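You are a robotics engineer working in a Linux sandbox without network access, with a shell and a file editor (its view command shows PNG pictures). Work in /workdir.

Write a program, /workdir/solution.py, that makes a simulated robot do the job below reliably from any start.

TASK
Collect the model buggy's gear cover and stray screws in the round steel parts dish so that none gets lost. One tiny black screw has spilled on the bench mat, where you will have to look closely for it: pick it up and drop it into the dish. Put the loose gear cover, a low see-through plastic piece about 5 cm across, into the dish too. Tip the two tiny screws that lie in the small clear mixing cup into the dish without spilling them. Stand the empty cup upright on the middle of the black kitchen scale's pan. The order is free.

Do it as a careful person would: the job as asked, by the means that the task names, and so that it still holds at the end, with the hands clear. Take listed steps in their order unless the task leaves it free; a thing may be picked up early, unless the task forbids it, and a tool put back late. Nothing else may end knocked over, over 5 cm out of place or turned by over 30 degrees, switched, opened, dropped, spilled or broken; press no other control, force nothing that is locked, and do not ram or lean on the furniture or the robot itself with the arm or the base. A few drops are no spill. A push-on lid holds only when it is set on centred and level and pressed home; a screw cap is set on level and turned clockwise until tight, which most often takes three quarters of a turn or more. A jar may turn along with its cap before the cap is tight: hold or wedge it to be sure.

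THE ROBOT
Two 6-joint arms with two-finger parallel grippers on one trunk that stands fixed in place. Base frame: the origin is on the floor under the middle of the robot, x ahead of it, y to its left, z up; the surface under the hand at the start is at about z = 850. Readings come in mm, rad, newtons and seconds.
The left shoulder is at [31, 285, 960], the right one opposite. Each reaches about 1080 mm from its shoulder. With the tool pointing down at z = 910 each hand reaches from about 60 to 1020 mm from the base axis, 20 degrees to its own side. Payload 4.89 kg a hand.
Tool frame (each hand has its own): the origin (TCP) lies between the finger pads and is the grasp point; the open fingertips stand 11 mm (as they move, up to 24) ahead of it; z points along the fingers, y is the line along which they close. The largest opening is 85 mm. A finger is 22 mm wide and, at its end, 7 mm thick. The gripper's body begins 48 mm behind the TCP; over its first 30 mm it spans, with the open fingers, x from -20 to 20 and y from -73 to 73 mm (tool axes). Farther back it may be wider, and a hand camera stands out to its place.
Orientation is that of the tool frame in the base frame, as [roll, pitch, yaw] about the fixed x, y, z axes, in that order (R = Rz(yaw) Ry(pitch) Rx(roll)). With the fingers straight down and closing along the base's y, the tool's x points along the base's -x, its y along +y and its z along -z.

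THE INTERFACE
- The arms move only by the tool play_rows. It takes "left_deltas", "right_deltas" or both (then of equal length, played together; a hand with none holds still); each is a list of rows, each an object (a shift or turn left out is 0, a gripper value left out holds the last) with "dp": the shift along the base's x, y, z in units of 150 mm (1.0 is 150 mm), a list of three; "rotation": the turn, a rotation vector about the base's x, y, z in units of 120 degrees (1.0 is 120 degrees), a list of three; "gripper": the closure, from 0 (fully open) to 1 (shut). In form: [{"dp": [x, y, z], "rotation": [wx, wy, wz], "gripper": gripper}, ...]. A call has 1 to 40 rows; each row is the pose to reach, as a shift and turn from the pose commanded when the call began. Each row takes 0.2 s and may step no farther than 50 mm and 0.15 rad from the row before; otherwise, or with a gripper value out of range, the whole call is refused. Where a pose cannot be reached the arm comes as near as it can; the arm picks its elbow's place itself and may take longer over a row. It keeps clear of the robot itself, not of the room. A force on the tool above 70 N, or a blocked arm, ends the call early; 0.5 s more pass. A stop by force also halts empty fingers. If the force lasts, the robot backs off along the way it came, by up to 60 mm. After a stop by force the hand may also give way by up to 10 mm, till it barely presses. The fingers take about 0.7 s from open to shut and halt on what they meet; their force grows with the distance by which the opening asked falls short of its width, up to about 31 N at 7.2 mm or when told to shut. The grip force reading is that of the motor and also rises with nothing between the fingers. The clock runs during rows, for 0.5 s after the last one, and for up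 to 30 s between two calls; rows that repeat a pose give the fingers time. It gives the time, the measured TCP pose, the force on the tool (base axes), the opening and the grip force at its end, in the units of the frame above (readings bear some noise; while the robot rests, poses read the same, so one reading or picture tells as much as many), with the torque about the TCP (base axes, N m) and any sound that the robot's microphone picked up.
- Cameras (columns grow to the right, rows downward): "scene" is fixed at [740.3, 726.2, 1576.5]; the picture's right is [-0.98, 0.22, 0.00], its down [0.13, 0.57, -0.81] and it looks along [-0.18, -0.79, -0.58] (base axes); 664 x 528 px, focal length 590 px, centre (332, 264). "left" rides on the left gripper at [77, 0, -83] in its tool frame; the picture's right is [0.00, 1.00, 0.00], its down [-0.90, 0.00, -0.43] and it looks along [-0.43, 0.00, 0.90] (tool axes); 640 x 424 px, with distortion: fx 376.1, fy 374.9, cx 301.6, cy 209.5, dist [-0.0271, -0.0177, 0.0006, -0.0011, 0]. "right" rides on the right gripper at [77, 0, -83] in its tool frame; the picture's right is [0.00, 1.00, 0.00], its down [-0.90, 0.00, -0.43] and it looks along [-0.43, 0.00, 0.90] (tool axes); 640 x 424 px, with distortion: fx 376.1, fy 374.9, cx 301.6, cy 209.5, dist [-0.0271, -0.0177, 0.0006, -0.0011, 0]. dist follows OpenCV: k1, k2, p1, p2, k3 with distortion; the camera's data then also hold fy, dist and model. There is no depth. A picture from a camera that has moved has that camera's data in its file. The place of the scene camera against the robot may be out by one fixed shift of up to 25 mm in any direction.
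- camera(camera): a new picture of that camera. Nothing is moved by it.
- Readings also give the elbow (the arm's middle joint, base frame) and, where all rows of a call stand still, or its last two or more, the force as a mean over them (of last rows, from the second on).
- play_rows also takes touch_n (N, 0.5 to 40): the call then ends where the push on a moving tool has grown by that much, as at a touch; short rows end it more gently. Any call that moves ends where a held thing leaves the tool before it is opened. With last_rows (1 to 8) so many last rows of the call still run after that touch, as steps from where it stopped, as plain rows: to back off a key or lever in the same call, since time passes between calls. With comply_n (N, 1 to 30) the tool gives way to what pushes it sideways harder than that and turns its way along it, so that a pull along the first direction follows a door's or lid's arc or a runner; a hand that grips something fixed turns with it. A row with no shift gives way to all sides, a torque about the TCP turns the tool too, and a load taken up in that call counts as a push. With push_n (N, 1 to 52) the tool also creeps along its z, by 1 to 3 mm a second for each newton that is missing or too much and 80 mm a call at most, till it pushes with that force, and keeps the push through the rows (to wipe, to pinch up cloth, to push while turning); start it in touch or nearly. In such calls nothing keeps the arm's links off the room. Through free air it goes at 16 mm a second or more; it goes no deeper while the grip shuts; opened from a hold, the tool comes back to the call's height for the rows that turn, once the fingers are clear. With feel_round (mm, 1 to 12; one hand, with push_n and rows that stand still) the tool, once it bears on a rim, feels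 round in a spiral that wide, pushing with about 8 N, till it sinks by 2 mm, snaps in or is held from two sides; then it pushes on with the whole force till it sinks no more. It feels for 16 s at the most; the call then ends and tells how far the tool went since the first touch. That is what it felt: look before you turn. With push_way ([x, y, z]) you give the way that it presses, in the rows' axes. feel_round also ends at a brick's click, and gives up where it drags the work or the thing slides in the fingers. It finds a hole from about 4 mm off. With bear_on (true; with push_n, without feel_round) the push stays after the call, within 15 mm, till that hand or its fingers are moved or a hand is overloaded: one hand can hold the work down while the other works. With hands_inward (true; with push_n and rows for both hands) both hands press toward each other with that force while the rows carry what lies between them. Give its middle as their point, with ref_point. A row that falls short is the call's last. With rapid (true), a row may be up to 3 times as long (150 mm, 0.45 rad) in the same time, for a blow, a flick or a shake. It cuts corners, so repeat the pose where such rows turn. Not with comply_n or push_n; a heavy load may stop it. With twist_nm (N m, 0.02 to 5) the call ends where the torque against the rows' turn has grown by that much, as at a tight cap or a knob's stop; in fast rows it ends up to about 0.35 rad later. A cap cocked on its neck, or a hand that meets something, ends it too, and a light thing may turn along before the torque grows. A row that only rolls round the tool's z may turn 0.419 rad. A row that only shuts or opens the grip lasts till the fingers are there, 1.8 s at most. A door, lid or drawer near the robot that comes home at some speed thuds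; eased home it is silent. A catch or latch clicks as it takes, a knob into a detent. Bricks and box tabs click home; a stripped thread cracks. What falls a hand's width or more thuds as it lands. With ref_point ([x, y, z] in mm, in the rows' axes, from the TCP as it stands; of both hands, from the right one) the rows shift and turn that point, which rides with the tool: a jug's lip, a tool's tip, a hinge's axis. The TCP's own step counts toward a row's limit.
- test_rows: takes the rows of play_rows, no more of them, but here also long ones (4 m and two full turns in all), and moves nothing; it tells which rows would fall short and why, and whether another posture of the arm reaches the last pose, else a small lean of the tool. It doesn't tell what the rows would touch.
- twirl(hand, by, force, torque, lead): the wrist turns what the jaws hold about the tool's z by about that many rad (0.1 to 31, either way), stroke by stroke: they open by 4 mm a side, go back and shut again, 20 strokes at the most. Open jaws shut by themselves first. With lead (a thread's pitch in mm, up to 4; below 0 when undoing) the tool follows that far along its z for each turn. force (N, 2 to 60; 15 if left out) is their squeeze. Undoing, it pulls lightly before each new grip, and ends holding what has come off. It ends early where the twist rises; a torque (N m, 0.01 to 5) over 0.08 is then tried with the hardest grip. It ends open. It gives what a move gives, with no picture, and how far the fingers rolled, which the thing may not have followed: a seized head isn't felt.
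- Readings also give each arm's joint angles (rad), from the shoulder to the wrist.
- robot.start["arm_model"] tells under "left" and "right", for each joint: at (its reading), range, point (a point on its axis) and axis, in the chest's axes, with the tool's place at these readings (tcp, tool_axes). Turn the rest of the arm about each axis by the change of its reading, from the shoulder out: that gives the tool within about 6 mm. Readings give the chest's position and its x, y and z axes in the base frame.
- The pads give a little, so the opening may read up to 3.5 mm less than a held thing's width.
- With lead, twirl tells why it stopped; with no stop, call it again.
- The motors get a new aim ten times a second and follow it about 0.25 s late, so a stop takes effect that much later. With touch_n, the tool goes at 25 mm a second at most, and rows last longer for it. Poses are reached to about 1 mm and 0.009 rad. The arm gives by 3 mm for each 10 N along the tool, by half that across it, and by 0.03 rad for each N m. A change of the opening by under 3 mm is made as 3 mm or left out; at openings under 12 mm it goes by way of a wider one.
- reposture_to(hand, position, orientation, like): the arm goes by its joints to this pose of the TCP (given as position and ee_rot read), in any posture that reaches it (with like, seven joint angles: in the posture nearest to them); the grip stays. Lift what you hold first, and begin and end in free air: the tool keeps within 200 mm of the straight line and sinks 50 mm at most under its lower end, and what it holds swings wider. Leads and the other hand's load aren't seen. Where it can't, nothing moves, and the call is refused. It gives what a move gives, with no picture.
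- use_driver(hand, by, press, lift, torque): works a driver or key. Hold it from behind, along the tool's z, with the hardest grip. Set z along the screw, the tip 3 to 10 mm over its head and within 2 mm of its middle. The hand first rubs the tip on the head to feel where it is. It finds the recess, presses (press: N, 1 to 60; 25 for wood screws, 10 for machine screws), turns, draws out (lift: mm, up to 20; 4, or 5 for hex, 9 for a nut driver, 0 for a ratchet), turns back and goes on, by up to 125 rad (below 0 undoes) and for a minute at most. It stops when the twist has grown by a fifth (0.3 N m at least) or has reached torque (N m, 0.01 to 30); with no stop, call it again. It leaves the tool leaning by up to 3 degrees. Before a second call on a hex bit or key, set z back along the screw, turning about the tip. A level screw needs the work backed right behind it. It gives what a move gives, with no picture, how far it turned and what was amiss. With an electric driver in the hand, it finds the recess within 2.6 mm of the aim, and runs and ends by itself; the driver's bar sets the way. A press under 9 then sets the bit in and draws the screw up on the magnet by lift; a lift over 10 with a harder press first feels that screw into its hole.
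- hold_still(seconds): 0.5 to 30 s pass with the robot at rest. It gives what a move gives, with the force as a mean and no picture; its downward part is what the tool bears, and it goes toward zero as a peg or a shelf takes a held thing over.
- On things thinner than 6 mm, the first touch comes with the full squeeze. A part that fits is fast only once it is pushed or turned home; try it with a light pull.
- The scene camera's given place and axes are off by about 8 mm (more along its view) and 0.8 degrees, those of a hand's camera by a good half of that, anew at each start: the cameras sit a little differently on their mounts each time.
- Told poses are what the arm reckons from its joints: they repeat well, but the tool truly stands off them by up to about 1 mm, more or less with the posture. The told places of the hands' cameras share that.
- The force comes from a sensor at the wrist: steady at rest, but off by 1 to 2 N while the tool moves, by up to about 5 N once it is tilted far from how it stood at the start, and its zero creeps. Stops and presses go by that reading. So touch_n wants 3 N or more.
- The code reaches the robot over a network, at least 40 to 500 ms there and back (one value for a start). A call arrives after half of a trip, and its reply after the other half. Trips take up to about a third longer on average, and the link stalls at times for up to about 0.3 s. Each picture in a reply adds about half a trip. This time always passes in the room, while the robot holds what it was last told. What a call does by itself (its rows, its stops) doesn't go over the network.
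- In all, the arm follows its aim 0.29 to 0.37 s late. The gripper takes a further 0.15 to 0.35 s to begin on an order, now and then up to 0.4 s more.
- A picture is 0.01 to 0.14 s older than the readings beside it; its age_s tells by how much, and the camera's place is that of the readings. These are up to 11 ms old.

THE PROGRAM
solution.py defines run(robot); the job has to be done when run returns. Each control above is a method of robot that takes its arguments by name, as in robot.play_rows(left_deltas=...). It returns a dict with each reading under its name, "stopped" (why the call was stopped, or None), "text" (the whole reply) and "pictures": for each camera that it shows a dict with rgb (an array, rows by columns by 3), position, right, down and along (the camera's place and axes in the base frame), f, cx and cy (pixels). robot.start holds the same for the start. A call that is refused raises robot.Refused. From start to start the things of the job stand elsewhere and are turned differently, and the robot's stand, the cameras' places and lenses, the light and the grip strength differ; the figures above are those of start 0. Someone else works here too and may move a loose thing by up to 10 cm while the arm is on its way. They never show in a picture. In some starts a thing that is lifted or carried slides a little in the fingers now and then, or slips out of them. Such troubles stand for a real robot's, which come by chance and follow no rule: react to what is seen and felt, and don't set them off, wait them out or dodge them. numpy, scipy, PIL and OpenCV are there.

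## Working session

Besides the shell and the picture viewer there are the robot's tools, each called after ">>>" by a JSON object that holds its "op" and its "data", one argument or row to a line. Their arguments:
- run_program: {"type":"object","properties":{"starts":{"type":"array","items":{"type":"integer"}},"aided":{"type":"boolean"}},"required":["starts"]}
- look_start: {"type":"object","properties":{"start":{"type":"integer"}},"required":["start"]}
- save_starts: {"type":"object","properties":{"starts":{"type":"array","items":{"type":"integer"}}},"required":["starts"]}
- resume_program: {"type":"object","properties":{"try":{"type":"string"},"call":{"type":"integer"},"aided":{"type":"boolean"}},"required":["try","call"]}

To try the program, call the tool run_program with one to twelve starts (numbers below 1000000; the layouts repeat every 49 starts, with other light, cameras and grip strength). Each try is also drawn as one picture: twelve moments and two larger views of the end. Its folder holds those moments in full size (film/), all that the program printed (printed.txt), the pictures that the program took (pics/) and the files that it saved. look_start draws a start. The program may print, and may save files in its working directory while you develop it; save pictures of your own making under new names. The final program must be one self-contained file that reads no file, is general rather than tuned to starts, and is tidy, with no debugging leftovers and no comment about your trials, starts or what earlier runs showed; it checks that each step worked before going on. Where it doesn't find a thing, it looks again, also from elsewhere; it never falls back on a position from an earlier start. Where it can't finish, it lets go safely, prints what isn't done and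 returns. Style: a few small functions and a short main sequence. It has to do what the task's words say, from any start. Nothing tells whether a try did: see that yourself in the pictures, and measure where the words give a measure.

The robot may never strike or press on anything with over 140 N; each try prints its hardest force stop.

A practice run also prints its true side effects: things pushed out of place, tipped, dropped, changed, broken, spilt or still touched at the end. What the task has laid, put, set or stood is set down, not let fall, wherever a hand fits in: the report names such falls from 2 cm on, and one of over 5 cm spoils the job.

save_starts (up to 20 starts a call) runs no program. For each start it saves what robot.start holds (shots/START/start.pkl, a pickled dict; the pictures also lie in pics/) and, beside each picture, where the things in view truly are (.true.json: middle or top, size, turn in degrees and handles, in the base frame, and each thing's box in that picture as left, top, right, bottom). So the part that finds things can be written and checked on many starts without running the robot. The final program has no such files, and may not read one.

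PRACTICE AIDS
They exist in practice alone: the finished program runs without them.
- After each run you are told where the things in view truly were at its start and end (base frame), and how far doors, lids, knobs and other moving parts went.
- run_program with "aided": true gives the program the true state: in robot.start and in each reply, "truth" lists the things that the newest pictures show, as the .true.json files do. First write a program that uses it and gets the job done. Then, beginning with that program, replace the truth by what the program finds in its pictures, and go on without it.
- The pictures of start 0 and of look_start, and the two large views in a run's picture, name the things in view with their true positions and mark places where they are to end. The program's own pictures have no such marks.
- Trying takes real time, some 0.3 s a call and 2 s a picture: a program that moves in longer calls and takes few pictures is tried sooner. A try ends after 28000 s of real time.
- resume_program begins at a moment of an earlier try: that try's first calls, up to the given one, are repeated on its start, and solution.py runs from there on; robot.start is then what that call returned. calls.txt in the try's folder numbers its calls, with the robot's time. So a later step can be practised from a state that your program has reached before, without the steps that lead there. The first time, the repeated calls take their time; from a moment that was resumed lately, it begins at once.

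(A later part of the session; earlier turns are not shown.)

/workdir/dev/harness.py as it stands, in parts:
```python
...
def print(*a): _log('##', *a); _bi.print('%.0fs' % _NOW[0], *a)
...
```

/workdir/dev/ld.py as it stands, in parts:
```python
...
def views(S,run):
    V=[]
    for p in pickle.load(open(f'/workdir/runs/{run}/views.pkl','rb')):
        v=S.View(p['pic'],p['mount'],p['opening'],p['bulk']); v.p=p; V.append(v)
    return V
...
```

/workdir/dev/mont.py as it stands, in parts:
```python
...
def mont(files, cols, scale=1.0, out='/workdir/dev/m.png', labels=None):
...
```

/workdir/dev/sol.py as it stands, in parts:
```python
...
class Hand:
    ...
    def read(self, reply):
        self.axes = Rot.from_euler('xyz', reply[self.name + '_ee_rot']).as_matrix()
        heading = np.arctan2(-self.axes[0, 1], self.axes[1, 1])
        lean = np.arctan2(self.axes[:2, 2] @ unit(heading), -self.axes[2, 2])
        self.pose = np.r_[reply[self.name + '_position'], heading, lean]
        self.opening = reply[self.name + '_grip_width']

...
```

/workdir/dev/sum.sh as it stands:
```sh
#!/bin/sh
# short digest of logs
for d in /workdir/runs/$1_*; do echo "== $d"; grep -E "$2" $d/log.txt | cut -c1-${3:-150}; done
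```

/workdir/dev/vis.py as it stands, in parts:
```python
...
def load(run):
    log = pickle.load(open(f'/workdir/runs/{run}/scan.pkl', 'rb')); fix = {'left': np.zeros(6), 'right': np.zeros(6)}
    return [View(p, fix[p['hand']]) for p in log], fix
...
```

>>> {"op": "run_program", "data": {
  "starts": [100,98,99,102,103,104,105,107,108,110,112,114],
  "aided": true
}}

```text
start 100: the program ran to its end; ended at 432 s after 199 calls; force stops 0; side effects: none; picture: runs/025_start100/film.png
truly, at the start (base frame, mm): steel parts dish middle [461.0, -41.0, 871.0], turned 178.0 degrees; clear gear cover middle [984.0, 34.0, 858.0], turned 101.0 degrees; mixing cup middle [555.0, 84.0, 878.0], turned 45.0 degrees; kitchen scale pan top [508.0, 240.0, 868.0], turned -90.0 degrees; battery pack middle [660.0, -260.0, 858.0], turned -102.0 degrees; battery pack middle [665.0, -330.0, 858.0], turned -10.0 degrees; kitchen scale middle [490.0, 240.0, 859.0], turned -90.0 degrees; brushed motor middle [740.0, -170.0, 866.0], turned -90.0 degrees; kitchen scale tare button middle [404.0, 185.0, 869.0], slid to -0.0 (shut 0.0, open 2.0); brushed motor middle [755.0, -225.0, 866.0], turned -90.0 degrees; battery pack middle [730.0, -300.0, 858.0], turned -82.0 degrees; ribbed front wheel middle [688.0, 298.0, 877.0], turned -3.0 degrees; front suspension arm middle [686.0, 264.0, 875.0], turned to -0.1 degrees (shut -2.0, open 11.0); tie rod middle [702.0, 268.0, 877.0], slid to -0.0 (shut -7.0, open 7.0); front suspension arm middle [688.0, 187.0, 875.0], turned to -0.1 degrees (shut -2.0, open 11.0); steering knuckle middle [690.0, 159.0, 877.0], turned to -0.0 degrees (shut -25.0, open 25.0)
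truly, at the end (base frame, mm): motor screw middle [484.0, -20.0, 866.0], turned 53.0 degrees; steel parts dish middle [461.0, -41.0, 871.0], turned 178.0 degrees; clear gear cover middle [452.0, -36.0, 873.0], turned 75.0 degrees; mixing cup middle [508.0, 240.0, 896.0], turned -38.0 degrees; cover screw middle [478.0, -53.0, 865.0], turned -152.0 degrees; cover screw middle [472.0, -55.0, 865.0], turned -129.0 degrees; kitchen scale pan top [508.0, 240.0, 868.0], turned -90.0 degrees
truly, parts that move: kitchen scale tare button slides from 0 (shut) to 2 (open) mm: -0 at the start, -0 to -0 on the way, -0 at the end; front suspension arm turns from -2 (shut) to 11 (open) degrees: -0.1 at the start, -0.1 to -0.1 on the way, -0.1 at the end; tie rod slides from -7 (shut) to 7 (open) mm: -0 at the start, -0 to -0 on the way, -0 at the end; front suspension arm turns from -2 (shut) to 11 (open) degrees: -0.1 at the start, -0.1 to -0.1 on the way, -0.1 at the end; steering knuckle turns from -25 (shut) to 25 (open) degrees: -0 at the start, -0 to -0 on the way, -0 at the end; run-in stand switch slides from 0 (shut) to 8 (open) mm: 0 at the start, 0 to 0 on the way, 0 at the end; servo tester switch slides from 0 (shut) to 8 (open) mm: 0 at the start, 0 to 0 on the way, 0 at the end; steering rack slides from -7 (shut) to 7 (open) mm: -0 at the start, -0 to -0 on the way, -0 at the end
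259s empty_cup: the cup does not stand empty on the middle of the pan
end 432s 54 pics

start 98: the program ran to its end; ended at 305 s after 155 calls; force stops 0; side effects: none; picture: runs/025_start98/film.png
truly, at the start (base frame, mm): steel parts dish middle [593.0, -108.0, 871.0], turned -27.0 degrees; clear gear cover middle [957.0, -35.0, 858.0], turned -21.0 degrees; mixing cup middle [410.0, 52.0, 878.0], turned 170.0 degrees; kitchen scale pan top [508.0, 190.0, 868.0], turned -90.0 degrees; kitchen scale tare button middle [404.0, 135.0, 869.0], slid to -0.0 (shut 0.0, open 2.0); kitchen scale middle [490.0, 190.0, 859.0], turned -90.0 degrees; front suspension arm middle [688.0, 137.0, 875.0], turned to -0.1 degrees (shut -2.0, open 11.0); steering knuckle middle [690.0, 109.0, 877.0], turned to -0.0 degrees (shut -25.0, open 25.0); ribbed front wheel middle [690.0, 100.0, 877.0], turned 0.0 degrees; battery pack middle [660.0, -310.0, 858.0], turned -102.0 degrees; front suspension arm middle [686.0, 214.0, 875.0], turned to -0.1 degrees (shut -2.0, open 11.0); steering knuckle middle [688.0, 241.0, 877.0], turned to -0.0 degrees (shut -25.0, open 25.0); ribbed front wheel middle [688.0, 248.0, 877.0], turned -3.0 degrees; steering bellcrank middle [715.0, 166.0, 872.0], turned to -0.0 degrees (shut -25.0, open 25.0); steering bellcrank middle [714.0, 186.0, 872.0], turned to -0.0 degrees (shut -25.0, open 25.0); brushed motor middle [740.0, -220.0, 866.0], turned -90.0 degrees
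truly, at the end (base frame, mm): steel parts dish middle [593.0, -108.0, 871.0], turned -27.0 degrees; clear gear cover middle [579.0, -111.0, 873.0], turned -14.0 degrees; mixing cup middle [509.0, 189.0, 896.0], turned 159.0 degrees; kitchen scale pan top [508.0, 190.0, 868.0], turned -90.0 degrees
truly, parts that move: kitchen scale tare button slides from 0 (shut) to 2 (open) mm: -0 at the start, -0 to -0 on the way, -0 at the end; front suspension arm turns from -2 (shut) to 11 (open) degrees: -0.1 at the start, -0.1 to -0.1 on the way, -0.1 at the end; steering knuckle turns from -25 (shut) to 25 (open) degrees: -0 at the start, -0 to -0 on the way, -0 at the end; front suspension arm turns from -2 (shut) to 11 (open) degrees: -0.1 at the start, -0.1 to -0.1 on the way, -0.1 at the end; steering knuckle turns from -25 (shut) to 25 (open) degrees: -0 at the start, -0 to -0 on the way, -0 at the end; steering bellcrank turns from -25 (shut) to 25 (open) degrees: -0 at the start, -0 to -0 on the way, -0 at the end; steering bellcrank turns from -25 (shut) to 25 (open) degrees: -0 at the start, -0 to -0 on the way, -0 at the end; steering knuckle turns from -25 (shut) to 25 (open) degrees: -0 at the start, -0 to -0 on the way, -0 at the end
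end 305s 44 pics

start 99: the program ran to its end; ended at 361 s after 158 calls; force stops 0; side effects: none; picture: runs/025_start99/film.png
truly, at the start (base frame, mm): steel parts dish middle [441.0, -257.0, 871.0], turned -23.0 degrees; clear gear cover middle [949.0, -1.0, 858.0], turned -74.0 degrees; mixing cup middle [501.0, -21.0, 878.0], turned -40.0 degrees; kitchen scale pan top [458.0, 290.0, 868.0], turned -90.0 degrees; kitchen scale tare button middle [354.0, 235.0, 869.0], slid to -0.0 (shut 0.0, open 2.0); kitchen scale middle [440.0, 290.0, 859.0], turned -90.0 degrees; ribbed front wheel middle [640.0, 200.0, 877.0], turned 0.0 degrees; front suspension arm middle [638.0, 237.0, 875.0], turned to -0.1 degrees (shut -2.0, open 11.0); tie rod middle [655.0, 232.0, 877.0], slid to -0.0 (shut -7.0, open 7.0); battery pack middle [610.0, -210.0, 858.0], turned -102.0 degrees; battery pack middle [615.0, -280.0, 858.0], turned -10.0 degrees; drag link middle [679.0, 257.0, 879.0], slid to -0.0 (shut -6.0, open 6.0); steering bellcrank middle [665.0, 266.0, 872.0], turned to -0.0 degrees (shut -25.0, open 25.0); front suspension arm middle [636.0, 314.0, 875.0], turned to -0.1 degrees (shut -2.0, open 11.0); steering bellcrank middle [664.0, 286.0, 872.0], turned to -0.0 degrees (shut -25.0, open 25.0)
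truly, at the end (base frame, mm): motor screw middle [460.0, -289.0, 866.0], turned -33.0 degrees; steel parts dish middle [441.0, -257.0, 871.0], turned -23.0 degrees; clear gear cover middle [453.0, -245.0, 873.0], turned -43.0 degrees; mixing cup middle [458.0, 292.0, 896.0], turned -21.0 degrees; kitchen scale pan top [458.0, 290.0, 868.0], turned -90.0 degrees
truly, parts that move: kitchen scale tare button slides from 0 (shut) to 2 (open) mm: -0 at the start, -0 to -0 on the way, -0 at the end; front suspension arm turns from -2 (shut) to 11 (open) degrees: -0.1 at the start, -0.1 to -0.1 on the way, -0.1 at the end; tie rod slides from -7 (shut) to 7 (open) mm: -0 at the start, -0 to -0 on the way, -0 at the end; drag link slides from -6 (shut) to 6 (open) mm: -0 at the start, -0 to -0 on the way, -0 at the end; steering bellcrank turns from -25 (shut) to 25 (open) degrees: -0 at the start, -0 to -0 on the way, -0 at the end; front suspension arm turns from -2 (shut) to 11 (open) degrees: -0.1 at the start, -0.1 to -0.1 on the way, -0.1 at the end; steering bellcrank turns from -25 (shut) to 25 (open) degrees: -0 at the start, -0 to -0 on the way, -0 at the end; steering knuckle turns from -25 (shut) to 25 (open) degrees: -0 at the start, -0 to -0 on the way, -0 at the end
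end 361s 44 pics

start 102: the program ran to its end; ended at 307 s after 154 calls; force stops 0; side effects: none; picture: runs/025_start102/film.png
truly, at the start (base frame, mm): steel parts dish middle [543.0, -310.0, 871.0], turned 27.0 degrees; clear gear cover middle [892.0, -145.0, 858.0], turned 111.0 degrees; mixing cup middle [550.0, 5.0, 878.0], turned 87.0 degrees; kitchen scale pan top [558.0, 190.0, 868.0], turned -90.0 degrees; kitchen scale tare button middle [454.0, 135.0, 869.0], slid to -0.0 (shut 0.0, open 2.0); kitchen scale middle [540.0, 190.0, 859.0], turned -90.0 degrees; battery pack middle [710.0, -310.0, 858.0], turned -102.0 degrees; battery pack middle [715.0, -380.0, 858.0], turned -10.0 degrees
truly, at the end (base frame, mm): steel parts dish middle [543.0, -310.0, 871.0], turned 27.0 degrees; clear gear cover middle [520.0, -306.0, 873.0], turned 164.0 degrees; mixing cup middle [559.0, 190.0, 896.0], turned 98.0 degrees; kitchen scale pan top [558.0, 190.0, 868.0], turned -90.0 degrees
truly, parts that move: kitchen scale tare button slides from 0 (shut) to 2 (open) mm: -0 at the start, -0 to -0 on the way, -0 at the end; steering knuckle turns from -25 (shut) to 25 (open) degrees: -0 at the start, -0 to -0 on the way, -0 at the end; servo tester switch slides from 0 (shut) to 8 (open) mm: 0 at the start, 0 to 0 on the way, 0 at the end; servo tester knob turns from -70 (shut) to 70 (open) degrees: -0 at the start, -0 to -0 on the way, -0 at the end; front suspension arm turns from -2 (shut) to 11 (open) degrees: -0.1 at the start, -0.1 to -0.1 on the way, -0.1 at the end; tie rod slides from -7 (shut) to 7 (open) mm: -0 at the start, -0 to -0 on the way, -0 at the end; steering bellcrank turns from -25 (shut) to 25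 (open) degrees: -0 at the start, -0 to -0 on the way, -0 at the end; steering rack slides from -7 (shut) to 7 (open) mm: -0 at the start, -0 to -0 on the way, -0 at the end
end 307s 44 pics

start 103: the program ran to its end; ended at 337 s after 154 calls; force stops 0; side effects: none; picture: runs/025_start103/film.png
truly, at the start (base frame, mm): steel parts dish middle [534.0, -238.0, 871.0], turned 118.0 degrees; clear gear cover middle [933.0, -147.0, 858.0], turned -60.0 degrees; mixing cup middle [627.0, 11.0, 878.0], turned 167.0 degrees; kitchen scale pan top [558.0, 190.0, 868.0], turned -90.0 degrees; kitchen scale tare button middle [454.0, 135.0, 869.0], slid to -0.0 (shut 0.0, open 2.0); kitchen scale middle [540.0, 190.0, 859.0], turned -90.0 degrees
truly, at the end (base frame, mm): steel parts dish middle [534.0, -238.0, 871.0], turned 118.0 degrees; clear gear cover middle [522.0, -237.0, 873.0], turned -85.0 degrees; mixing cup middle [560.0, 190.0, 896.0], turned -179.0 degrees; kitchen scale pan top [558.0, 190.0, 868.0], turned -90.0 degrees
truly, parts that move: kitchen scale tare button slides from 0 (shut) to 2 (open) mm: -0 at the start, -0 to -0 on the way, -0 at the end; servo tester switch slides from 0 (shut) to 8 (open) mm: 0 at the start, 0 to 0 on the way, 0 at the end; servo tester knob turns from -70 (shut) to 70 (open) degrees: -0 at the start, -0 to -0 on the way, -0 at the end; front suspension arm turns from -2 (shut) to 11 (open) degrees: -0.1 at the start, -0.1 to -0.1 on the way, -0.1 at the end; tie rod slides from -7 (shut) to 7 (open) mm: -0 at the start, -0 to -0 on the way, -0 at the end; steering bellcrank turns from -25 (shut) to 25 (open) degrees: -0 at the start, -0 to -0 on the way, -0 at the end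; steering rack slides from -7 (shut) to 7 (open) mm: -0 at the start, -0 to -0 on the way, -0 at the end; steering bellcrank turns from -25 (shut) to 25 (open) degrees: -0 at the start, -0 to -0 on the way, -0 at the end
end 337s 44 pics

start 104: the program ran to its end; ended at 310 s after 155 calls; force stops 0; side effects: none; picture: runs/025_start104/film.png
truly, at the start (base frame, mm): steel parts dish middle [534.0, -260.0, 871.0], turned 158.0 degrees; clear gear cover middle [752.0, -207.0, 858.0], turned -141.0 degrees; mixing cup middle [490.0, -33.0, 878.0], turned -69.0 degrees; kitchen scale pan top [558.0, 140.0, 868.0], turned -90.0 degrees; kitchen scale tare button middle [454.0, 85.0, 869.0], slid to -0.0 (shut 0.0, open 2.0); kitchen scale middle [540.0, 140.0, 859.0], turned -90.0 degrees
truly, at the end (base frame, mm): steel parts dish middle [534.0, -260.0, 871.0], turned 158.0 degrees; clear gear cover middle [534.0, -248.0, 873.0], turned 152.0 degrees; mixing cup middle [560.0, 141.0, 896.0], turned -55.0 degrees; kitchen scale pan top [558.0, 140.0, 868.0], turned -90.0 degrees
truly, parts that move: kitchen scale tare button slides from 0 (shut) to 2 (open) mm: -0 at the start, -0 to -0 on the way, -0 at the end; servo tester switch slides from 0 (shut) to 8 (open) mm: 0 at the start, 0 to 0 on the way, 0 at the end; servo tester knob turns from -70 (shut) to 70 (open) degrees: -0 at the start, -0 to -0 on the way, -0 at the end; steering knuckle turns from -25 (shut) to 25 (open) degrees: -0 at the start, -0 to -0 on the way, -0 at the end; front suspension arm turns from -2 (shut) to 11 (open) degrees: -0.1 at the start, -0.1 to -0.1 on the way, -0.1 at the end; tie rod slides from -7 (shut) to 7 (open) mm: -0 at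 the start, -0 to -0 on the way, -0 at the end; steering bellcrank turns from -25 (shut) to 25 (open) degrees: -0 at the start, -0 to -0 on the way, -0 at the end; pit stand turntable turns from 0 (shut) to 360 (open) degrees: 30 at the start, 30 to 30 on the way, 30 at the end
end 310s 44 pics

start 105: the program ran to its end; ended at 304 s after 155 calls; force stops 0; side effects: none; picture: runs/025_start105/film.png
truly, at the start (base frame, mm): steel parts dish middle [525.0, -194.0, 871.0], turned -41.0 degrees; clear gear cover middle [956.0, -9.0, 858.0], turned -30.0 degrees; mixing cup middle [569.0, 6.0, 878.0], turned -29.0 degrees; kitchen scale pan top [558.0, 190.0, 868.0], turned -90.0 degrees; kitchen scale tare button middle [454.0, 135.0, 869.0], slid to -0.0 (shut 0.0, open 2.0); kitchen scale middle [540.0, 190.0, 859.0], turned -90.0 degrees; battery pack middle [710.0, -310.0, 858.0], turned -102.0 degrees; battery pack middle [715.0, -380.0, 858.0], turned -10.0 degrees
truly, at the end (base frame, mm): steel parts dish middle [525.0, -194.0, 871.0], turned -41.0 degrees; clear gear cover middle [512.0, -196.0, 873.0], turned -28.0 degrees; mixing cup middle [560.0, 190.0, 896.0], turned -19.0 degrees; kitchen scale pan top [558.0, 190.0, 868.0], turned -90.0 degrees
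truly, parts that move: kitchen scale tare button slides from 0 (shut) to 2 (open) mm: -0 at the start, -0 to -0 on the way, -0 at the end; steering knuckle turns from -25 (shut) to 25 (open) degrees: -0 at the start, -0 to -0 on the way, -0 at the end; servo tester switch slides from 0 (shut) to 8 (open) mm: 0 at the start, 0 to 0 on the way, 0 at the end; servo tester knob turns from -70 (shut) to 70 (open) degrees: -0 at the start, -0 to -0 on the way, -0 at the end; front suspension arm turns from -2 (shut) to 11 (open) degrees: -0.1 at the start, -0.1 to -0.1 on the way, -0.1 at the end; tie rod slides from -7 (shut) to 7 (open) mm: -0 at the start, -0 to -0 on the way, -0 at the end; steering bellcrank turns from -25 (shut) to 25 (open) degrees: -0 at the start, -0 to -0 on the way, -0 at the end; steering rack slides from -7 (shut) to 7 (open) mm: -0 at the start, -0 to -0 on the way, -0 at the end
end 304s 44 pics

start 107: the program ran to its end; ended at 324 s after 158 calls; force stops 0; side effects: none; picture: runs/025_start107/film.png
truly, at the start (base frame, mm): steel parts dish middle [434.0, -242.0, 871.0], turned -108.0 degrees; clear gear cover middle [982.0, 200.0, 858.0], turned -91.0 degrees; mixing cup middle [463.0, 39.0, 878.0], turned -125.0 degrees; kitchen scale pan top [508.0, 190.0, 868.0], turned -90.0 degrees; kitchen scale middle [490.0, 190.0, 859.0], turned -90.0 degrees; kitchen scale tare button middle [404.0, 135.0, 869.0], slid to -0.0 (shut 0.0, open 2.0); ribbed front wheel middle [688.0, 248.0, 877.0], turned -3.0 degrees; front suspension arm middle [686.0, 214.0, 875.0], turned to -0.1 degrees (shut -2.0, open 11.0); tie rod middle [702.0, 218.0, 877.0], slid to -0.0 (shut -7.0, open 7.0); front suspension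 arm middle [688.0, 137.0, 875.0], turned to -0.1 degrees (shut -2.0, open 11.0); battery pack middle [660.0, -310.0, 858.0], turned -102.0 degrees; steering bellcrank middle [714.0, 186.0, 872.0], turned to -0.0 degrees (shut -25.0, open 25.0); steering knuckle middle [690.0, 109.0, 877.0], turned to -0.0 degrees (shut -25.0, open 25.0); tie rod middle [705.0, 132.0, 877.0], slid to -0.0 (shut -7.0, open 7.0); steering bellcrank middle [715.0, 166.0, 872.0], turned to -0.0 degrees (shut -25.0, open 25.0); ribbed front wheel middle [690.0, 100.0, 877.0], turned 0.0 degrees
truly, at the end (base frame, mm): motor screw middle [465.0, -229.0, 866.0], turned 52.0 degrees; steel parts dish middle [434.0, -242.0, 871.0], turned -108.0 degrees; clear gear cover middle [432.0, -256.0, 872.0], turned -129.0 degrees; mixing cup middle [509.0, 189.0, 896.0], turned -126.0 degrees; cover screw middle [428.0, -237.0, 865.0], turned 42.0 degrees; cover screw middle [463.0, -260.0, 865.0], turned 103.0 degrees; kitchen scale pan top [508.0, 190.0, 868.0], turned -90.0 degrees
truly, parts that move: kitchen scale tare button slides from 0 (shut) to 2 (open) mm: -0 at the start, -0 to -0 on the way, -0 at the end; front suspension arm turns from -2 (shut) to 11 (open) degrees: -0.1 at the start, -0.1 to -0.1 on the way, -0.1 at the end; tie rod slides from -7 (shut) to 7 (open) mm: -0 at the start, -0 to -0 on the way, -0 at the end; front suspension arm turns from -2 (shut) to 11 (open) degrees: -0.1 at the start, -0.1 to -0.1 on the way, -0.1 at the end; steering bellcrank turns from -25 (shut) to 25 (open) degrees: -0 at the start, -0 to -0 on the way, -0 at the end; steering knuckle turns from -25 (shut) to 25 (open) degrees: -0 at the start, -0 to -0 on the way, -0 at the end; steering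 bellcrank turns from -25 (shut) to 25 (open) degrees: -0 at the start, -0 to -0 on the way, -0 at the end; servo tester switch slides from 0 (shut) to 8 (open) mm: 0 at the start, 0 to 0 on the way, 0 at the end
end 324s 44 pics

start 108: the program ran to its end; ended at 324 s after 163 calls; force stops 0; side effects: none; picture: runs/025_start108/film.png
truly, at the start (base frame, mm): steel parts dish middle [562.0, -425.0, 871.0], turned 138.0 degrees; clear gear cover middle [945.0, -161.0, 858.0], turned 163.0 degrees; mixing cup middle [499.0, -44.0, 878.0], turned 44.0 degrees; kitchen scale pan top [558.0, 190.0, 868.0], turned -90.0 degrees; kitchen scale tare button middle [454.0, 135.0, 869.0], slid to -0.0 (shut 0.0, open 2.0); kitchen scale middle [540.0, 190.0, 859.0], turned -90.0 degrees
truly, at the end (base frame, mm): steel parts dish middle [562.0, -425.0, 871.0], turned 138.0 degrees; clear gear cover middle [546.0, -426.0, 873.0], turned -133.0 degrees; mixing cup middle [562.0, 190.0, 896.0], turned 51.0 degrees; kitchen scale pan top [558.0, 190.0, 868.0], turned -90.0 degrees
truly, parts that move: kitchen scale tare button slides from 0 (shut) to 2 (open) mm: -0 at the start, -0 to -0 on the way, -0 at the end; servo tester switch slides from 0 (shut) to 8 (open) mm: 0 at the start, 0 to 0 on the way, 0 at the end; servo tester knob turns from -70 (shut) to 70 (open) degrees: -0 at the start, -0 to -0 on the way, -0 at the end; front suspension arm turns from -2 (shut) to 11 (open) degrees: -0.1 at the start, -0.1 to -0.1 on the way, -0.1 at the end; tie rod slides from -7 (shut) to 7 (open) mm: -0 at the start, -0 to -0 on the way, -0 at the end; steering bellcrank turns from -25 (shut) to 25 (open) degrees: -0 at the start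, -0 to -0 on the way, -0 at the end; front suspension arm turns from -2 (shut) to 11 (open) degrees: -0.1 at the start, -0.1 to -0.1 on the way, -0.1 at the end; front suspension arm turns from -2 (shut) to 11 (open) degrees: -0.1 at the start, -0.1 to -0.1 on the way, -0.1 at the end
end 324s 45 pics

start 110: the program ran to its end; ended at 451 s after 191 calls; force stops 0; side effects: none; picture: runs/025_start110/film.png
truly, at the start (base frame, mm): steel parts dish middle [646.0, -71.0, 871.0], turned -166.0 degrees; clear gear cover middle [701.0, 95.0, 858.0], turned 25.0 degrees; mixing cup middle [427.0, 3.0, 878.0], turned -157.0 degrees; kitchen scale pan top [558.0, 240.0, 868.0], turned -90.0 degrees; kitchen scale middle [540.0, 240.0, 859.0], turned -90.0 degrees; kitchen scale tare button middle [454.0, 185.0, 869.0], slid to -0.0 (shut 0.0, open 2.0); front suspension arm middle [736.0, 264.0, 875.0], turned to -0.1 degrees (shut -2.0, open 11.0); steering knuckle middle [738.0, 292.0, 877.0], turned to -0.0 degrees (shut -25.0, open 25.0); ribbed front wheel middle [738.0, 298.0, 877.0], turned -3.0 degrees; front suspension arm middle [738.0, 187.0, 875.0], turned to -0.1 degrees (shut -2.0, open 11.0); steering knuckle middle [740.0, 160.0, 877.0], turned to -0.0 degrees (shut -25.0, open 25.0); ribbed front wheel middle [740.0, 150.0, 877.0], turned 0.0 degrees; steering bellcrank middle [764.0, 236.0, 872.0], turned to -0.0 degrees (shut -25.0, open 25.0); steering bellcrank middle [765.0, 216.0, 872.0], turned to -0.0 degrees (shut -25.0, open 25.0); drag link middle [778.0, 208.0, 879.0], slid to -0.0 (shut -6.0, open 6.0); servo horn middle [789.0, 215.0, 873.0], turned to -0.0 degrees (shut -30.0, open 30.0)
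truly, at the end (base frame, mm): motor screw middle [670.0, -88.0, 866.0], turned -127.0 degrees; steel parts dish middle [646.0, -71.0, 871.0], turned -166.0 degrees; clear gear cover middle [636.0, -64.0, 873.0], turned -78.0 degrees; mixing cup middle [558.0, 239.0, 896.0], turned -152.0 degrees; cover screw middle [658.0, -82.0, 865.0], turned 10.0 degrees; cover screw middle [667.0, -98.0, 865.0], turned -169.0 degrees; kitchen scale pan top [558.0, 240.0, 868.0], turned -90.0 degrees
truly, parts that move: kitchen scale tare button slides from 0 (shut) to 2 (open) mm: -0 at the start, -0 to -0 on the way, -0 at the end; front suspension arm turns from -2 (shut) to 11 (open) degrees: -0.1 at the start, -0.1 to -0.1 on the way, -0.1 at the end; steering knuckle turns from -25 (shut) to 25 (open) degrees: -0 at the start, -0 to -0 on the way, -0 at the end; front suspension arm turns from -2 (shut) to 11 (open) degrees: -0.1 at the start, -0.1 to -0.1 on the way, -0.1 at the end; steering knuckle turns from -25 (shut) to 25 (open) degrees: -0 at the start, -0 to -0 on the way, -0 at the end; steering bellcrank turns from -25 (shut) to 25 (open) degrees: -0 at the start, -0 to -0 on the way, -0 at the end; steering bellcrank turns from -25 (shut) to 25 (open) degrees: -0 at the start, -0 to -0 on the way, -0 at the end; drag link slides from -6 (shut) to 6 (open) mm: -0 at the start, -0 to -0 on the way, -0 at the end
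138s collect_screw: the fingers have no sound hold of the screw
174s collect_screw: the fingers have no sound hold of the screw
end 450s 48 pics

start 112: the program ran to its end; ended at 301 s after 155 calls; force stops 0; side effects: none; picture: runs/025_start112/film.png
truly, at the start (base frame, mm): steel parts dish middle [484.0, -207.0, 871.0], turned -93.0 degrees; clear gear cover middle [968.0, -110.0, 858.0], turned 136.0 degrees; mixing cup middle [415.0, -19.0, 878.0], turned 145.0 degrees; kitchen scale pan top [508.0, 190.0, 868.0], turned -90.0 degrees; kitchen scale tare button middle [404.0, 135.0, 869.0], slid to -0.0 (shut 0.0, open 2.0); kitchen scale middle [490.0, 190.0, 859.0], turned -90.0 degrees; front suspension arm middle [688.0, 137.0, 875.0], turned to -0.1 degrees (shut -2.0, open 11.0); front suspension arm middle [686.0, 214.0, 875.0], turned to -0.1 degrees (shut -2.0, open 11.0); steering knuckle middle [690.0, 109.0, 877.0], turned to -0.0 degrees (shut -25.0, open 25.0); ribbed front wheel middle [690.0, 100.0, 877.0], turned 0.0 degrees; ribbed front wheel middle [688.0, 248.0, 877.0], turned -3.0 degrees; tie rod middle [702.0, 218.0, 877.0], slid to -0.0 (shut -7.0, open 7.0); battery pack middle [660.0, -310.0, 858.0], turned -102.0 degrees; steering bellcrank middle [715.0, 166.0, 872.0], turned to -0.0 degrees (shut -25.0, open 25.0); steering bellcrank middle [714.0, 186.0, 872.0], turned to -0.0 degrees (shut -25.0, open 25.0); drag link middle [729.0, 157.0, 879.0], slid to -0.0 (shut -6.0, open 6.0)
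truly, at the end (base frame, mm): steel parts dish middle [484.0, -207.0, 871.0], turned -93.0 degrees; clear gear cover middle [472.0, -218.0, 873.0], turned 163.0 degrees; mixing cup middle [509.0, 189.0, 896.0], turned 156.0 degrees; kitchen scale pan top [508.0, 190.0, 868.0], turned -90.0 degrees
truly, parts that move: kitchen scale tare button slides from 0 (shut) to 2 (open) mm: -0 at the start, -0 to -0 on the way, -0 at the end; front suspension arm turns from -2 (shut) to 11 (open) degrees: -0.1 at the start, -0.1 to -0.1 on the way, -0.1 at the end; front suspension arm turns from -2 (shut) to 11 (open) degrees: -0.1 at the start, -0.1 to -0.1 on the way, -0.1 at the end; steering knuckle turns from -25 (shut) to 25 (open) degrees: -0 at the start, -0 to -0 on the way, -0 at the end; tie rod slides from -7 (shut) to 7 (open) mm: -0 at the start, -0 to -0 on the way, -0 at the end; steering bellcrank turns from -25 (shut) to 25 (open) degrees: -0 at the start, -0 to -0 on the way, -0 at the end; steering bellcrank turns from -25 (shut) to 25 (open) degrees: -0 at the start, -0 to -0 on the way, -0 at the end; drag link slides from -6 (shut) to 6 (open) mm: -0 at the start, -0 to -0 on the way, -0 at the end
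end 301s 44 pics

start 114: the program ran to its end; ended at 309 s after 156 calls; force stops 0; side effects: none; picture: runs/025_start114/film.png
truly, at the start (base frame, mm): steel parts dish middle [459.0, -340.0, 871.0], turned 158.0 degrees; clear gear cover middle [904.0, -115.0, 858.0], turned -171.0 degrees; mixing cup middle [398.0, 38.0, 878.0], turned -18.0 degrees; kitchen scale pan top [508.0, 240.0, 868.0], turned -90.0 degrees; kitchen scale tare button middle [404.0, 185.0, 869.0], slid to -0.0 (shut 0.0, open 2.0)
truly, at the end (base frame, mm): steel parts dish middle [459.0, -340.0, 871.0], turned 158.0 degrees; clear gear cover middle [450.0, -328.0, 873.0], turned 132.0 degrees; mixing cup middle [512.0, 242.0, 896.0], turned -22.0 degrees; kitchen scale pan top [508.0, 240.0, 868.0], turned -90.0 degrees
truly, parts that move: kitchen scale tare button slides from 0 (shut) to 2 (open) mm: -0 at the start, -0 to -0 on the way, -0 at the end; front suspension arm turns from -2 (shut) to 11 (open) degrees: -0.1 at the start, -0.1 to -0.1 on the way, -0.1 at the end; tie rod slides from -7 (shut) to 7 (open) mm: -0 at the start, -0 to -0 on the way, -0 at the end; servo tester switch slides from 0 (shut) to 8 (open) mm: 0 at the start, 0 to 0 on the way, 0 at the end; steering rack slides from -7 (shut) to 7 (open) mm: -0 at the start, -0 to -0 on the way, -0 at the end; steering bellcrank turns from -25 (shut) to 25 (open) degrees: -0 at the start, -0 to -0 on the way, -0 at the end; front suspension arm turns from -2 (shut) to 11 (open) degrees: -0.1 at the start, -0.1 to -0.1 on the way, -0.1 at the end; servo tester knob turns from -70 (shut) to 70 (open) degrees: -0 at the start, -0 to -0 on the way, -0 at the end
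end 309s 44 pics
```

```bash
cd /workdir; ls runs/025_start98 runs/025_start98/pics | head -20; ls runs/025_start98/pics | tail -4; cat runs/025_start98/pics/$(ls runs/025_start98/pics | grep json | tail -1) | head -c 900; echo; cat dev/mont.py;  dev/sum.sh 025 "##|STOP|short|floor 64.*\] \[|grip 0|cup lie" 130 | grep -v "floor 64 \[[^]]*\] \['" | head -90
```

```text
runs/025_start98:
calls.txt
film
film.png
log.txt
pics
printed.txt
solution.py
views.pkl

runs/025_start98/pics:
000_left.json
000_left.png
000_right.json
000_right.png
000_scene.json
000_scene.png
005_left.json
005_left.png
007_left.json
180_right.json
180_right.png
183_right.json
183_right.png
{"position": [497.2, 133.3, 1062.8], "right": [-0.972, 0.2352, -0.002], "down": [0.2114, 0.8768, 0.4319], "along": [0.1033, 0.4194, -0.902], "f": 376.1, "cx": 301.6, "cy": 209.5, "fy": 374.9, "dist": [-0.0271, -0.0177, 0.0006, -0.0011, 0], "model": "radial", "age_s": 0.087}
import sys, cv2, numpy as np
def mont(files, cols, scale=1.0, out='/workdir/dev/m.png', labels=None):
    ims=[]
    for i,f in enumerate(files):
        im=cv2.imread(f) if isinstance(f,str) else f.copy()
        if im.ndim==2: im=cv2.cvtColor(im,cv2.COLOR_GRAY2BGR)
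        if scale!=1: im=cv2.resize(im,None,fx=scale,fy=scale,interpolation=cv2.INTER_AREA if scale<1 else cv2.INTER_CUBIC)
        l=labels[i] if labels else (f[-34:] if isinstance(f,str) else '')
        cv2.putText(im,str(l),(3,14),0,0.45,(0,255,255),1)
        ims.append(im)
    h=max(i.shape[0] for i in ims); w=max(i.shape[1] for i in ims)
    rows=(len(ims)+cols-1)//cols
    M=np.zeros((rows*h,cols*w,3),np.uint8)
    for k,im in enumerate(ims):
        M[(k//cols)*h:(k//cols)*h+im.shape[0],(k%cols)*w:(k%cols)*w+im.shape[1]]=im
    cv2.imwrite(out,M)
if __name__=='__main__':
    mont(sys.argv[4:],int(sys.argv[2]),float(sys.argv[3]),sys.argv[1])
== /workdir/runs/025_start100
 126.4 p26 grip 0 4.8
 247.5 p36 cup lie floor 18 0.65 [461.  266.2   0. ] 0 err [-1.   1.2] true {'tilt': 0, 'yaw': -34.0}
 258.9 p38 cup lie floor 18 0.60 [461.  266.2   0. ] 0 err [-1.   1.2] true {'tilt': 0, 'yaw': -34.0}
 258.9 p38 ## empty_cup: the cup does not stand empty on the middle of the pan
 281.5 p42 cup lie floor 18 0.63 [461.  266.2   0. ] 0 err [-1.   1.2] true {'tilt': 0, 'yaw': -34.0}
 329.2 p46 cup lie floor 18 0.61 [506.7 240.1   0. ] 0 err [-1.3  0.1] true {'tilt': 0, 'yaw': -38.0}
 336.0 p47 floor 64 [22.5 21.5] [ 17.5 -10.5] [ 11.5 -13. ] ['0.29', '0.15', '0.14']
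 422.4 p54 cup lie floor 18 0.58 [506.7 240.1   0. ] 0 err [-1.3  0.1] true {'tilt': 0, 'yaw': -38.0}
== /workdir/runs/025_start102
 114.4 p26 grip 0 4.4
 224.0 p36 cup lie floor 18 0.62 [558.2 191.7   0. ] 0 err [-0.8  1.7] true {'tilt': 0, 'yaw': 98.0}
 232.4 p37 floor 64 [42.5  6. ] [19. -4.] [-26.5 -23. ] ['0.35', '0.28', '0.23']
 298.1 p44 cup lie floor 18 0.62 [558.2 190.7   0. ] 0 err [-0.8  0.7] true {'tilt': 0, 'yaw': 98.0}
== /workdir/runs/025_start103
 132.0 p26 grip 0 4.6
 251.3 p36 cup lie floor 18 0.63 [561.4 190.7   0. ] 0 err [1.4 0.7] true {'tilt': 0, 'yaw': -179.0}
 259.3 p37 floor 64 [21. -2.] [ 21.5 -22.5] [28.5  9.5] ['0.26', '0.26', '0.21']
 327.8 p44 cup lie floor 18 0.64 [561.4 190.7   0. ] 0 err [1.4 0.7] true {'tilt': 0, 'yaw': -179.0}
== /workdir/runs/025_start104
 118.9 p26 grip 0 4.8
 230.9 p36 cup lie floor 18 0.60 [561.3 140.6   0. ] 0 err [ 1.3 -0.4] true {'tilt': 0, 'yaw': -55.0}
 238.1 p37 floor 64 [30.5 10. ] [-15.5 -11.5] [  9.  -13.5] ['0.33', '0.20', '0.19']
 301.6 p44 cup lie floor 18 0.64 [560.3 140.6   0. ] 0 err [ 0.3 -0.4] true {'tilt': 0, 'yaw': -55.0}
== /workdir/runs/025_start105
 115.6 p26 grip 0 4.8
 225.2 p36 cup lie floor 18 0.58 [559.3 191.4   0. ] 0 err [-0.7  1.4] true {'tilt': 0, 'yaw': -19.0}
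 232.3 p37 floor 64 [30.  15.5] [ 13.5 -35. ] [ 31.5 -47. ] ['0.35', '0.23', '0.15']
 295.1 p44 cup lie floor 18 0.61 [559.3 190.4   0. ] 0 err [-0.7  0.4] true {'tilt': 0, 'yaw': -19.0}
== /workdir/runs/025_start107
 113.2 p26 grip 0 4.8
 220.2 p36 cup lie floor 18 0.62 [507.8 189.3   0. ] 0 err [-1.2  0.3] true {'tilt': 0, 'yaw': -126.0}
 228.0 p37 floor 64 [31.5 14. ] [-5.5  8.5] [ 29.5 -15.5] ['0.34', '0.19', '0.15']
 314.8 p44 cup lie floor 18 0.62 [506.8 188.3   0. ] 0 err [-2.2 -0.7] true {'tilt': 0, 'yaw': -126.0}
== /workdir/runs/025_start108
 113.0 p26 grip 0 4.9
 223.2 p36 cup lie floor 18 0.55 [563.7 190.2   0. ] 0 err [1.7 0.2] true {'tilt': 0, 'yaw': 51.0}
 231.7 p37 floor 64 [9.5 2. ] [27.  2.] ['0.29', '0.21', '0.10']
 236.1 p38 floor 64 [9.5 2.5] [27.  2.] [-22.5 -51. ] ['0.23', '0.22', '0.15']
 256.5 p39 short [ 944. -160. 1004.  -64.   41.] [ 941. -162. 1003.  -62.   41.]
 314.6 p45 cup lie floor 18 0.55 [563.7 190.2   0. ] 0 err [1.7 0.2] true {'tilt': 0, 'yaw': 51.0}
== /workdir/runs/025_start110
 138.5 p26 grip 0 0.0
 138.5 p26 ## collect_screw: the fingers have no sound hold of the screw
 173.9 p28 grip 0 0.0
 173.9 p28 ## collect_screw: the fingers have no sound hold of the screw
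 206.9 p30 grip 0 4.5
 339.0 p40 cup lie floor 18 0.66 [558.9 239.7   0. ] 0 err [0.9 0.7] true {'tilt': 0, 'yaw': -152.0}
 346.8 p41 floor 64 [ 21.5 -15. ] [ 19.5 -25.5] [11.  -9.5] ['0.27', '0.21', '0.17']
 440.6 p48 cup lie floor 18 0.65 [557.9 239.7   0. ] 0 err [-0.1  0.7] true {'tilt': 0, 'yaw': -152.0}
== /workdir/runs/025_start112
 114.0 p26 grip 0 4.8
 222.7 p36 cup lie floor 18 0.56 [509.9 189.5   0. ] 0 err [0.9 0.5] true {'tilt': 0, 'yaw': 156.0}
 229.6 p37 floor 64 [24.5  9.5] [ 27.  -25.5] [  6.  -45.5] ['0.22', '0.19', '0.14']
 292.8 p44 cup lie floor 18 0.61 [509.9 188.5   0. ] 0 err [ 0.9 -0.5] true {'tilt': 0, 'yaw': 156.0}
== /workdir/runs/025_start114
 112.6 p26 grip 0 4.4
 225.2 p36 cup lie floor 18 0.62 [513.4 241.1   0. ] 0 err [ 1.4 -0.9] true {'tilt': 0, 'yaw': -22.0}
 233.4 p37 floor 64 [35.   6.5] [  8.5 -15. ] [ 19. -29.] ['0.31', '0.25', '0.19']
 298.9 p44 cup lie floor 18 0.68 [512.4 241.1   0. ] 0 err [ 0.4 -0.9] true {'tilt': 0, 'yaw': -22.0}
== /workdir/runs/025_start98
 118.2 p26 grip 0 4.8
 227.9 p36 cup lie floor 18 0.62 [510.1 187.7   0. ] 0 err [ 1.1 -1.3] true {'tilt': 0, 'yaw': 159.0}
 234.5 p37 floor 64 [16. -2.] [17.5 15. ] [-22.5 -51. ] ['0.28', '0.25', '0.18']
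 296.4 p44 cup lie floor 18 0.63 [509.1 187.7   0. ] 0 err [ 0.1 -1.3] true {'tilt': 0, 'yaw': 159.0}
== /workdir/runs/025_start99
 135.4 p26 grip 0 4.8
 269.7 p36 cup lie floor 18 0.67 [457.2 292.7   0. ] 0 err [-0.8  0.7] true {'tilt': 0, 'yaw': -21.0}
 279.0 p37 floor 64 [ 18. -29.] [-1.5 -5. ] [-15.  -41.5] ['0.30', '0.25', '0.18']
 350.9 p44 cup lie floor 18 0.68 [456.2 292.7   0. ] 0 err [-1.8  0.7] true {'tilt': 0, 'yaw': -21.0}
```

```bash
cd /workdir/dev; cat > endview.py <<'E'
# endview.py RUN start:dishx,dishy ...  -> last good pictures of the dish and the last picture (cup), from the run's own pics
import sys,glob,json,cv2,numpy as np
sys.path.insert(0,'/workdir/dev')
from mont import mont
run=sys.argv[1]; ims=[]; lab=[]
for a in sys.argv[2:]:
    s,xy=a.split(':'); d=np.array([*map(float,xy.split(',')),864])
    fs=sorted(f for f in glob.glob(f'/workdir/runs/{run}_start{s}/pics/*.json') if 'scene' not in f and 'true' not in f)
    def crop(f,p,r,size):
        c=json.load(open(f)); A=np.array([c['right'],c['down'],c['along']]); q=A@(p-c['position'])
        u,v=q[0]/q[2]*c['f']+c['cx'],q[1]/q[2]*c['f']+c['cy']; R=r*c['f']/q[2]
        if q[2]<50 or q[2]>300 or abs(u-c['cx'])>70 or not 60<v<260: return None
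        k=size/(2*R); return cv2.warpAffine(cv2.imread(f[:-4]+'png'),np.array([[k,0,size/2-k*u],[0,k,size/2-k*v]]),(size,size),flags=cv2.INTER_CUBIC)
    for f in fs[::-1]:
        im=crop(f,d,72,290)
        if im is not None: ims.append(im); lab.append(f'{s} {f[-14:-5]}'); break
    last=cv2.imread(fs[-1][:-4]+'png')[40:250,250:355]; ims[-1]=np.hstack([ims[-1],cv2.resize(last,(105,210)).__class__ and np.pad(last,((40,40),(0,0),(0,0)))])
mont(ims,3,1.0,labels=lab)
E
python3 endview.py 025 100:461,-41 98:593,-108 99:441,-257 102:543,-310 103:534,-238 104:534,-260 105:525,-194 107:434,-242 108:562,-425 110:646,-71 112:484,-207 114:459,-340
```

```text
(no output)
```

View /workdir/dev/m.png

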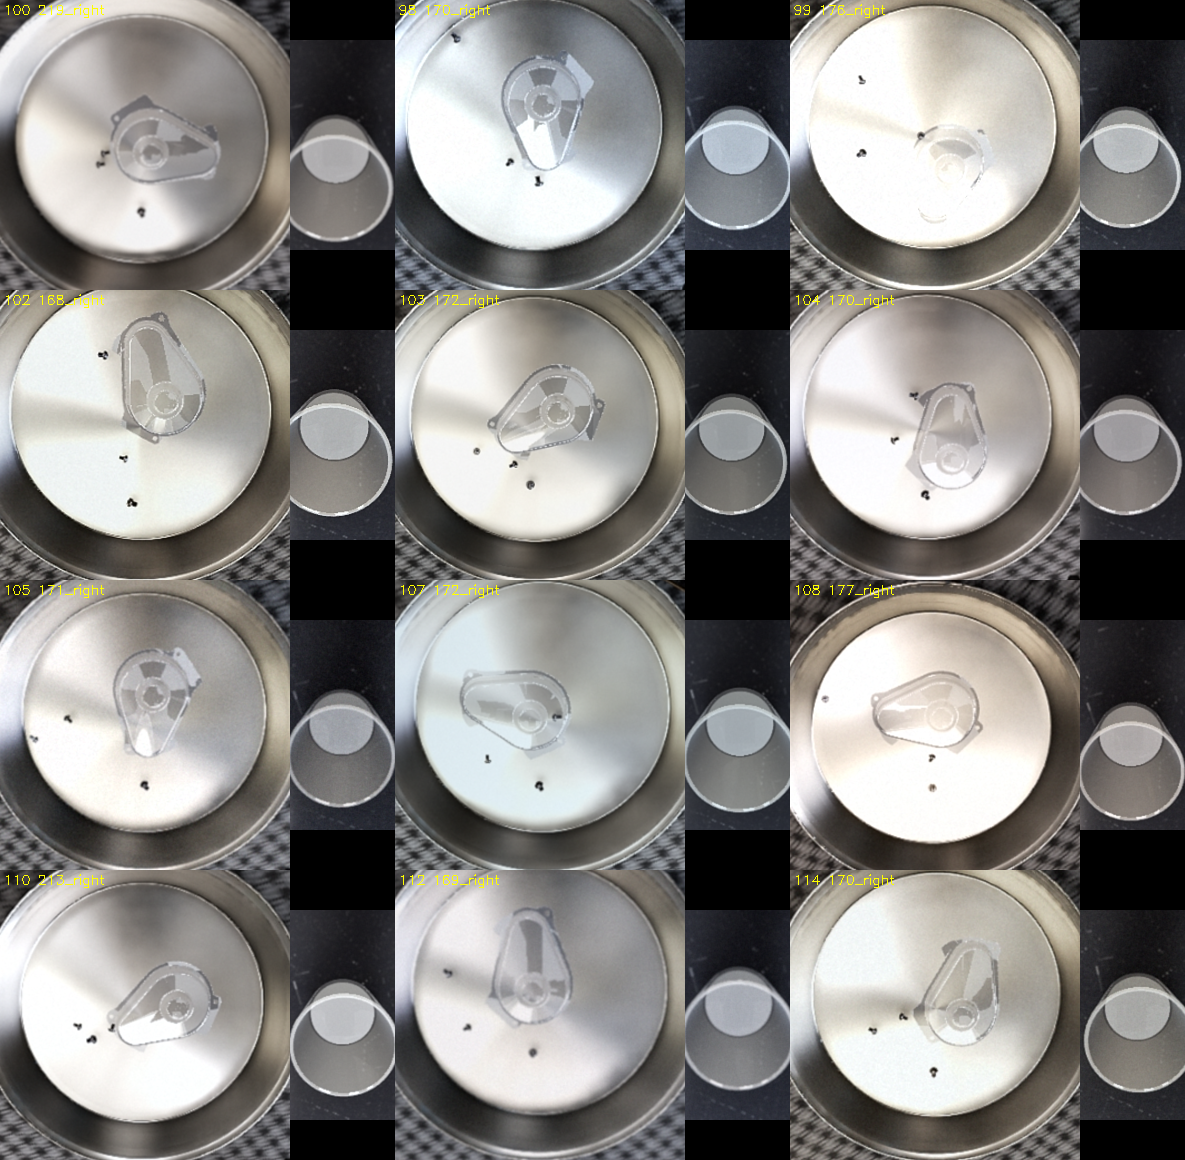

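```bash
cd /workdir/dev; cat > t52.py <<'E'
import glob,pickle,numpy as np
n=0
for f in sorted(glob.glob('/workdir/runs/01[57]_*/views.pkl')+glob.glob('/workdir/runs/02[345]_*/views.pkl')):
    P=pickle.load(open(f,'rb')); last={}; n+=1
    for i,p in enumerate(P):
        for t in p['truth'] or []:
            k=t['name']
            if k in('steel parts dish','mixing cup','clear gear cover','kitchen scale','motor screw'):
                c=np.array(t['centre'])
                if k in last and np.linalg.norm(c-last[k][1])>15 and abs(c[2]-last[k][1][2])<3 and not p['bulk']: print(f.split('/')[-2],k,last[k][0],i,last[k][1],c)
                last[k]=(i,c)
print(n)
E
python3 t52.py; python3 -m pyflakes sol.py 2>&1 | head; awk 'length>132{print FILENAME": "FNR": "length}' sol.py; python3 - <<'E'
import re,ast
s=open('/workdir/dev/sol.py').read(); t=ast.parse(s)
names=set()
for n in ast.walk(t):
    if isinstance(n,(ast.FunctionDef,ast.ClassDef)): names.add(n.name)
    if isinstance(n,ast.Name) and isinstance(n.ctx,ast.Store): names.add(n.id)
    if isinstance(n,ast.alias): names.add(n.asname or n.name)
print([x for x in names if len(re.findall(r'\b'+x+r'\b',s))<2])
E
```

```text
017_start51 mixing cup 33 34 [510. 238. 896.] [430. 269. 896.]
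017_start57 clear gear cover 37 38 [1002.   22.  858.] [1021.   31.  858.]
017_start66 motor screw 25 26 [873.   5. 852.] [882.  23. 853.]
023_start62 mixing cup 33 34 [557. 141. 896.] [482. 151. 896.]
023_start62 mixing cup 48 49 [479. 156. 896.] [460. 163. 896.]
023_start62 mixing cup 52 53 [460. 163. 896.] [555. 140. 896.]
024_start101 motor screw 25 26 [923.   5. 852.] [906. -23. 852.]
024_start113 clear gear cover 37 38 [951. -61. 858.] [733. -58. 859.]
025_start100 mixing cup 33 34 [508. 238. 896.] [462. 265. 896.]
025_start100 mixing cup 41 42 [462. 265. 896.] [508. 240. 896.]
37
python3.13: No module named pyflakes
['__missing__', 'run']
```

```bash
cd /workdir; cp dev/sol.py solution.py; cp dev/sol.py dev/sol_026.py; grep -nE "open\(|pickle|truth|start[0-9]" solution.py; grep -n "#" solution.py | cut -c1-190
```

```text
19:WEAVE = np.array([[0.0269, 0.0806], [0.0806, -0.0269]])  # the mat's checks, in cycles per mm
20:DISH_FLOOR, DISH_RIM, PAN_HEIGHT, CUP_HEIGHT = 14, 42, 18, 55  # above the mat
21:PAN_AHEAD = 18  # the pan's middle from the scale's, away from the display
22:CAMERA = np.array([77.0, 0.0, -83.0])  # in the tool frame
23:CUP_LEAN, POUR_TILT, LYING = np.radians([50, 123, 84])  # the hand's lean at an upright cup; tilts of the cup
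24:FAINT, CLEAR = 1.25, 2.9  # scores of a speck that may be a screw
25:NO_BENCH = 1  # marks the height map before the bench's edge, where nothing stands but no mat lies
31:# How a thing is held: the tool point that comes to it, that point's height, the opening before the grip
32:# and in it, the widths that prove a sound hold, the radius of the load, and the costs of lean and skew.
53:# ---------------------------------------------------------------- geometry
72:CHART, FINE_CHART = (grid((700, -50), (460, 600), step) for step in (CELL, 1))  # the mapped part of the bench
73:PATCH = grid((0, 0), 170, CELL)  # the ground of a template
112:# ---------------------------------------------------------------- pictures
250:# ---------------------------------------------------------------- finding things
275:# For each thing: its templates, the least score from close by, the range to look from, and the aims along the heading.
387:# ---------------------------------------------------------------- moving
496:            else:  # places that were ruled out get another chance
621:        if grip is COVER:  # leaning pads reach below the top of its low wall only near their corner
623:        if grip is SCREW:  # leaning pads come down to the mat only near their corner; level ones do all along
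663:    if grip is not SCREW:  # from now on, look-alikes that have stood on the bench all along are ruled out
696:# ---------------------------------------------------------------- the steps
743:    bench.pinch_heading = pose[3] + np.pi / 2  # if this pinch fails, the next one comes from the side
906:    attempt(bench, empty_cup)  # only looks, unless the cup has been moved meanwhile
```

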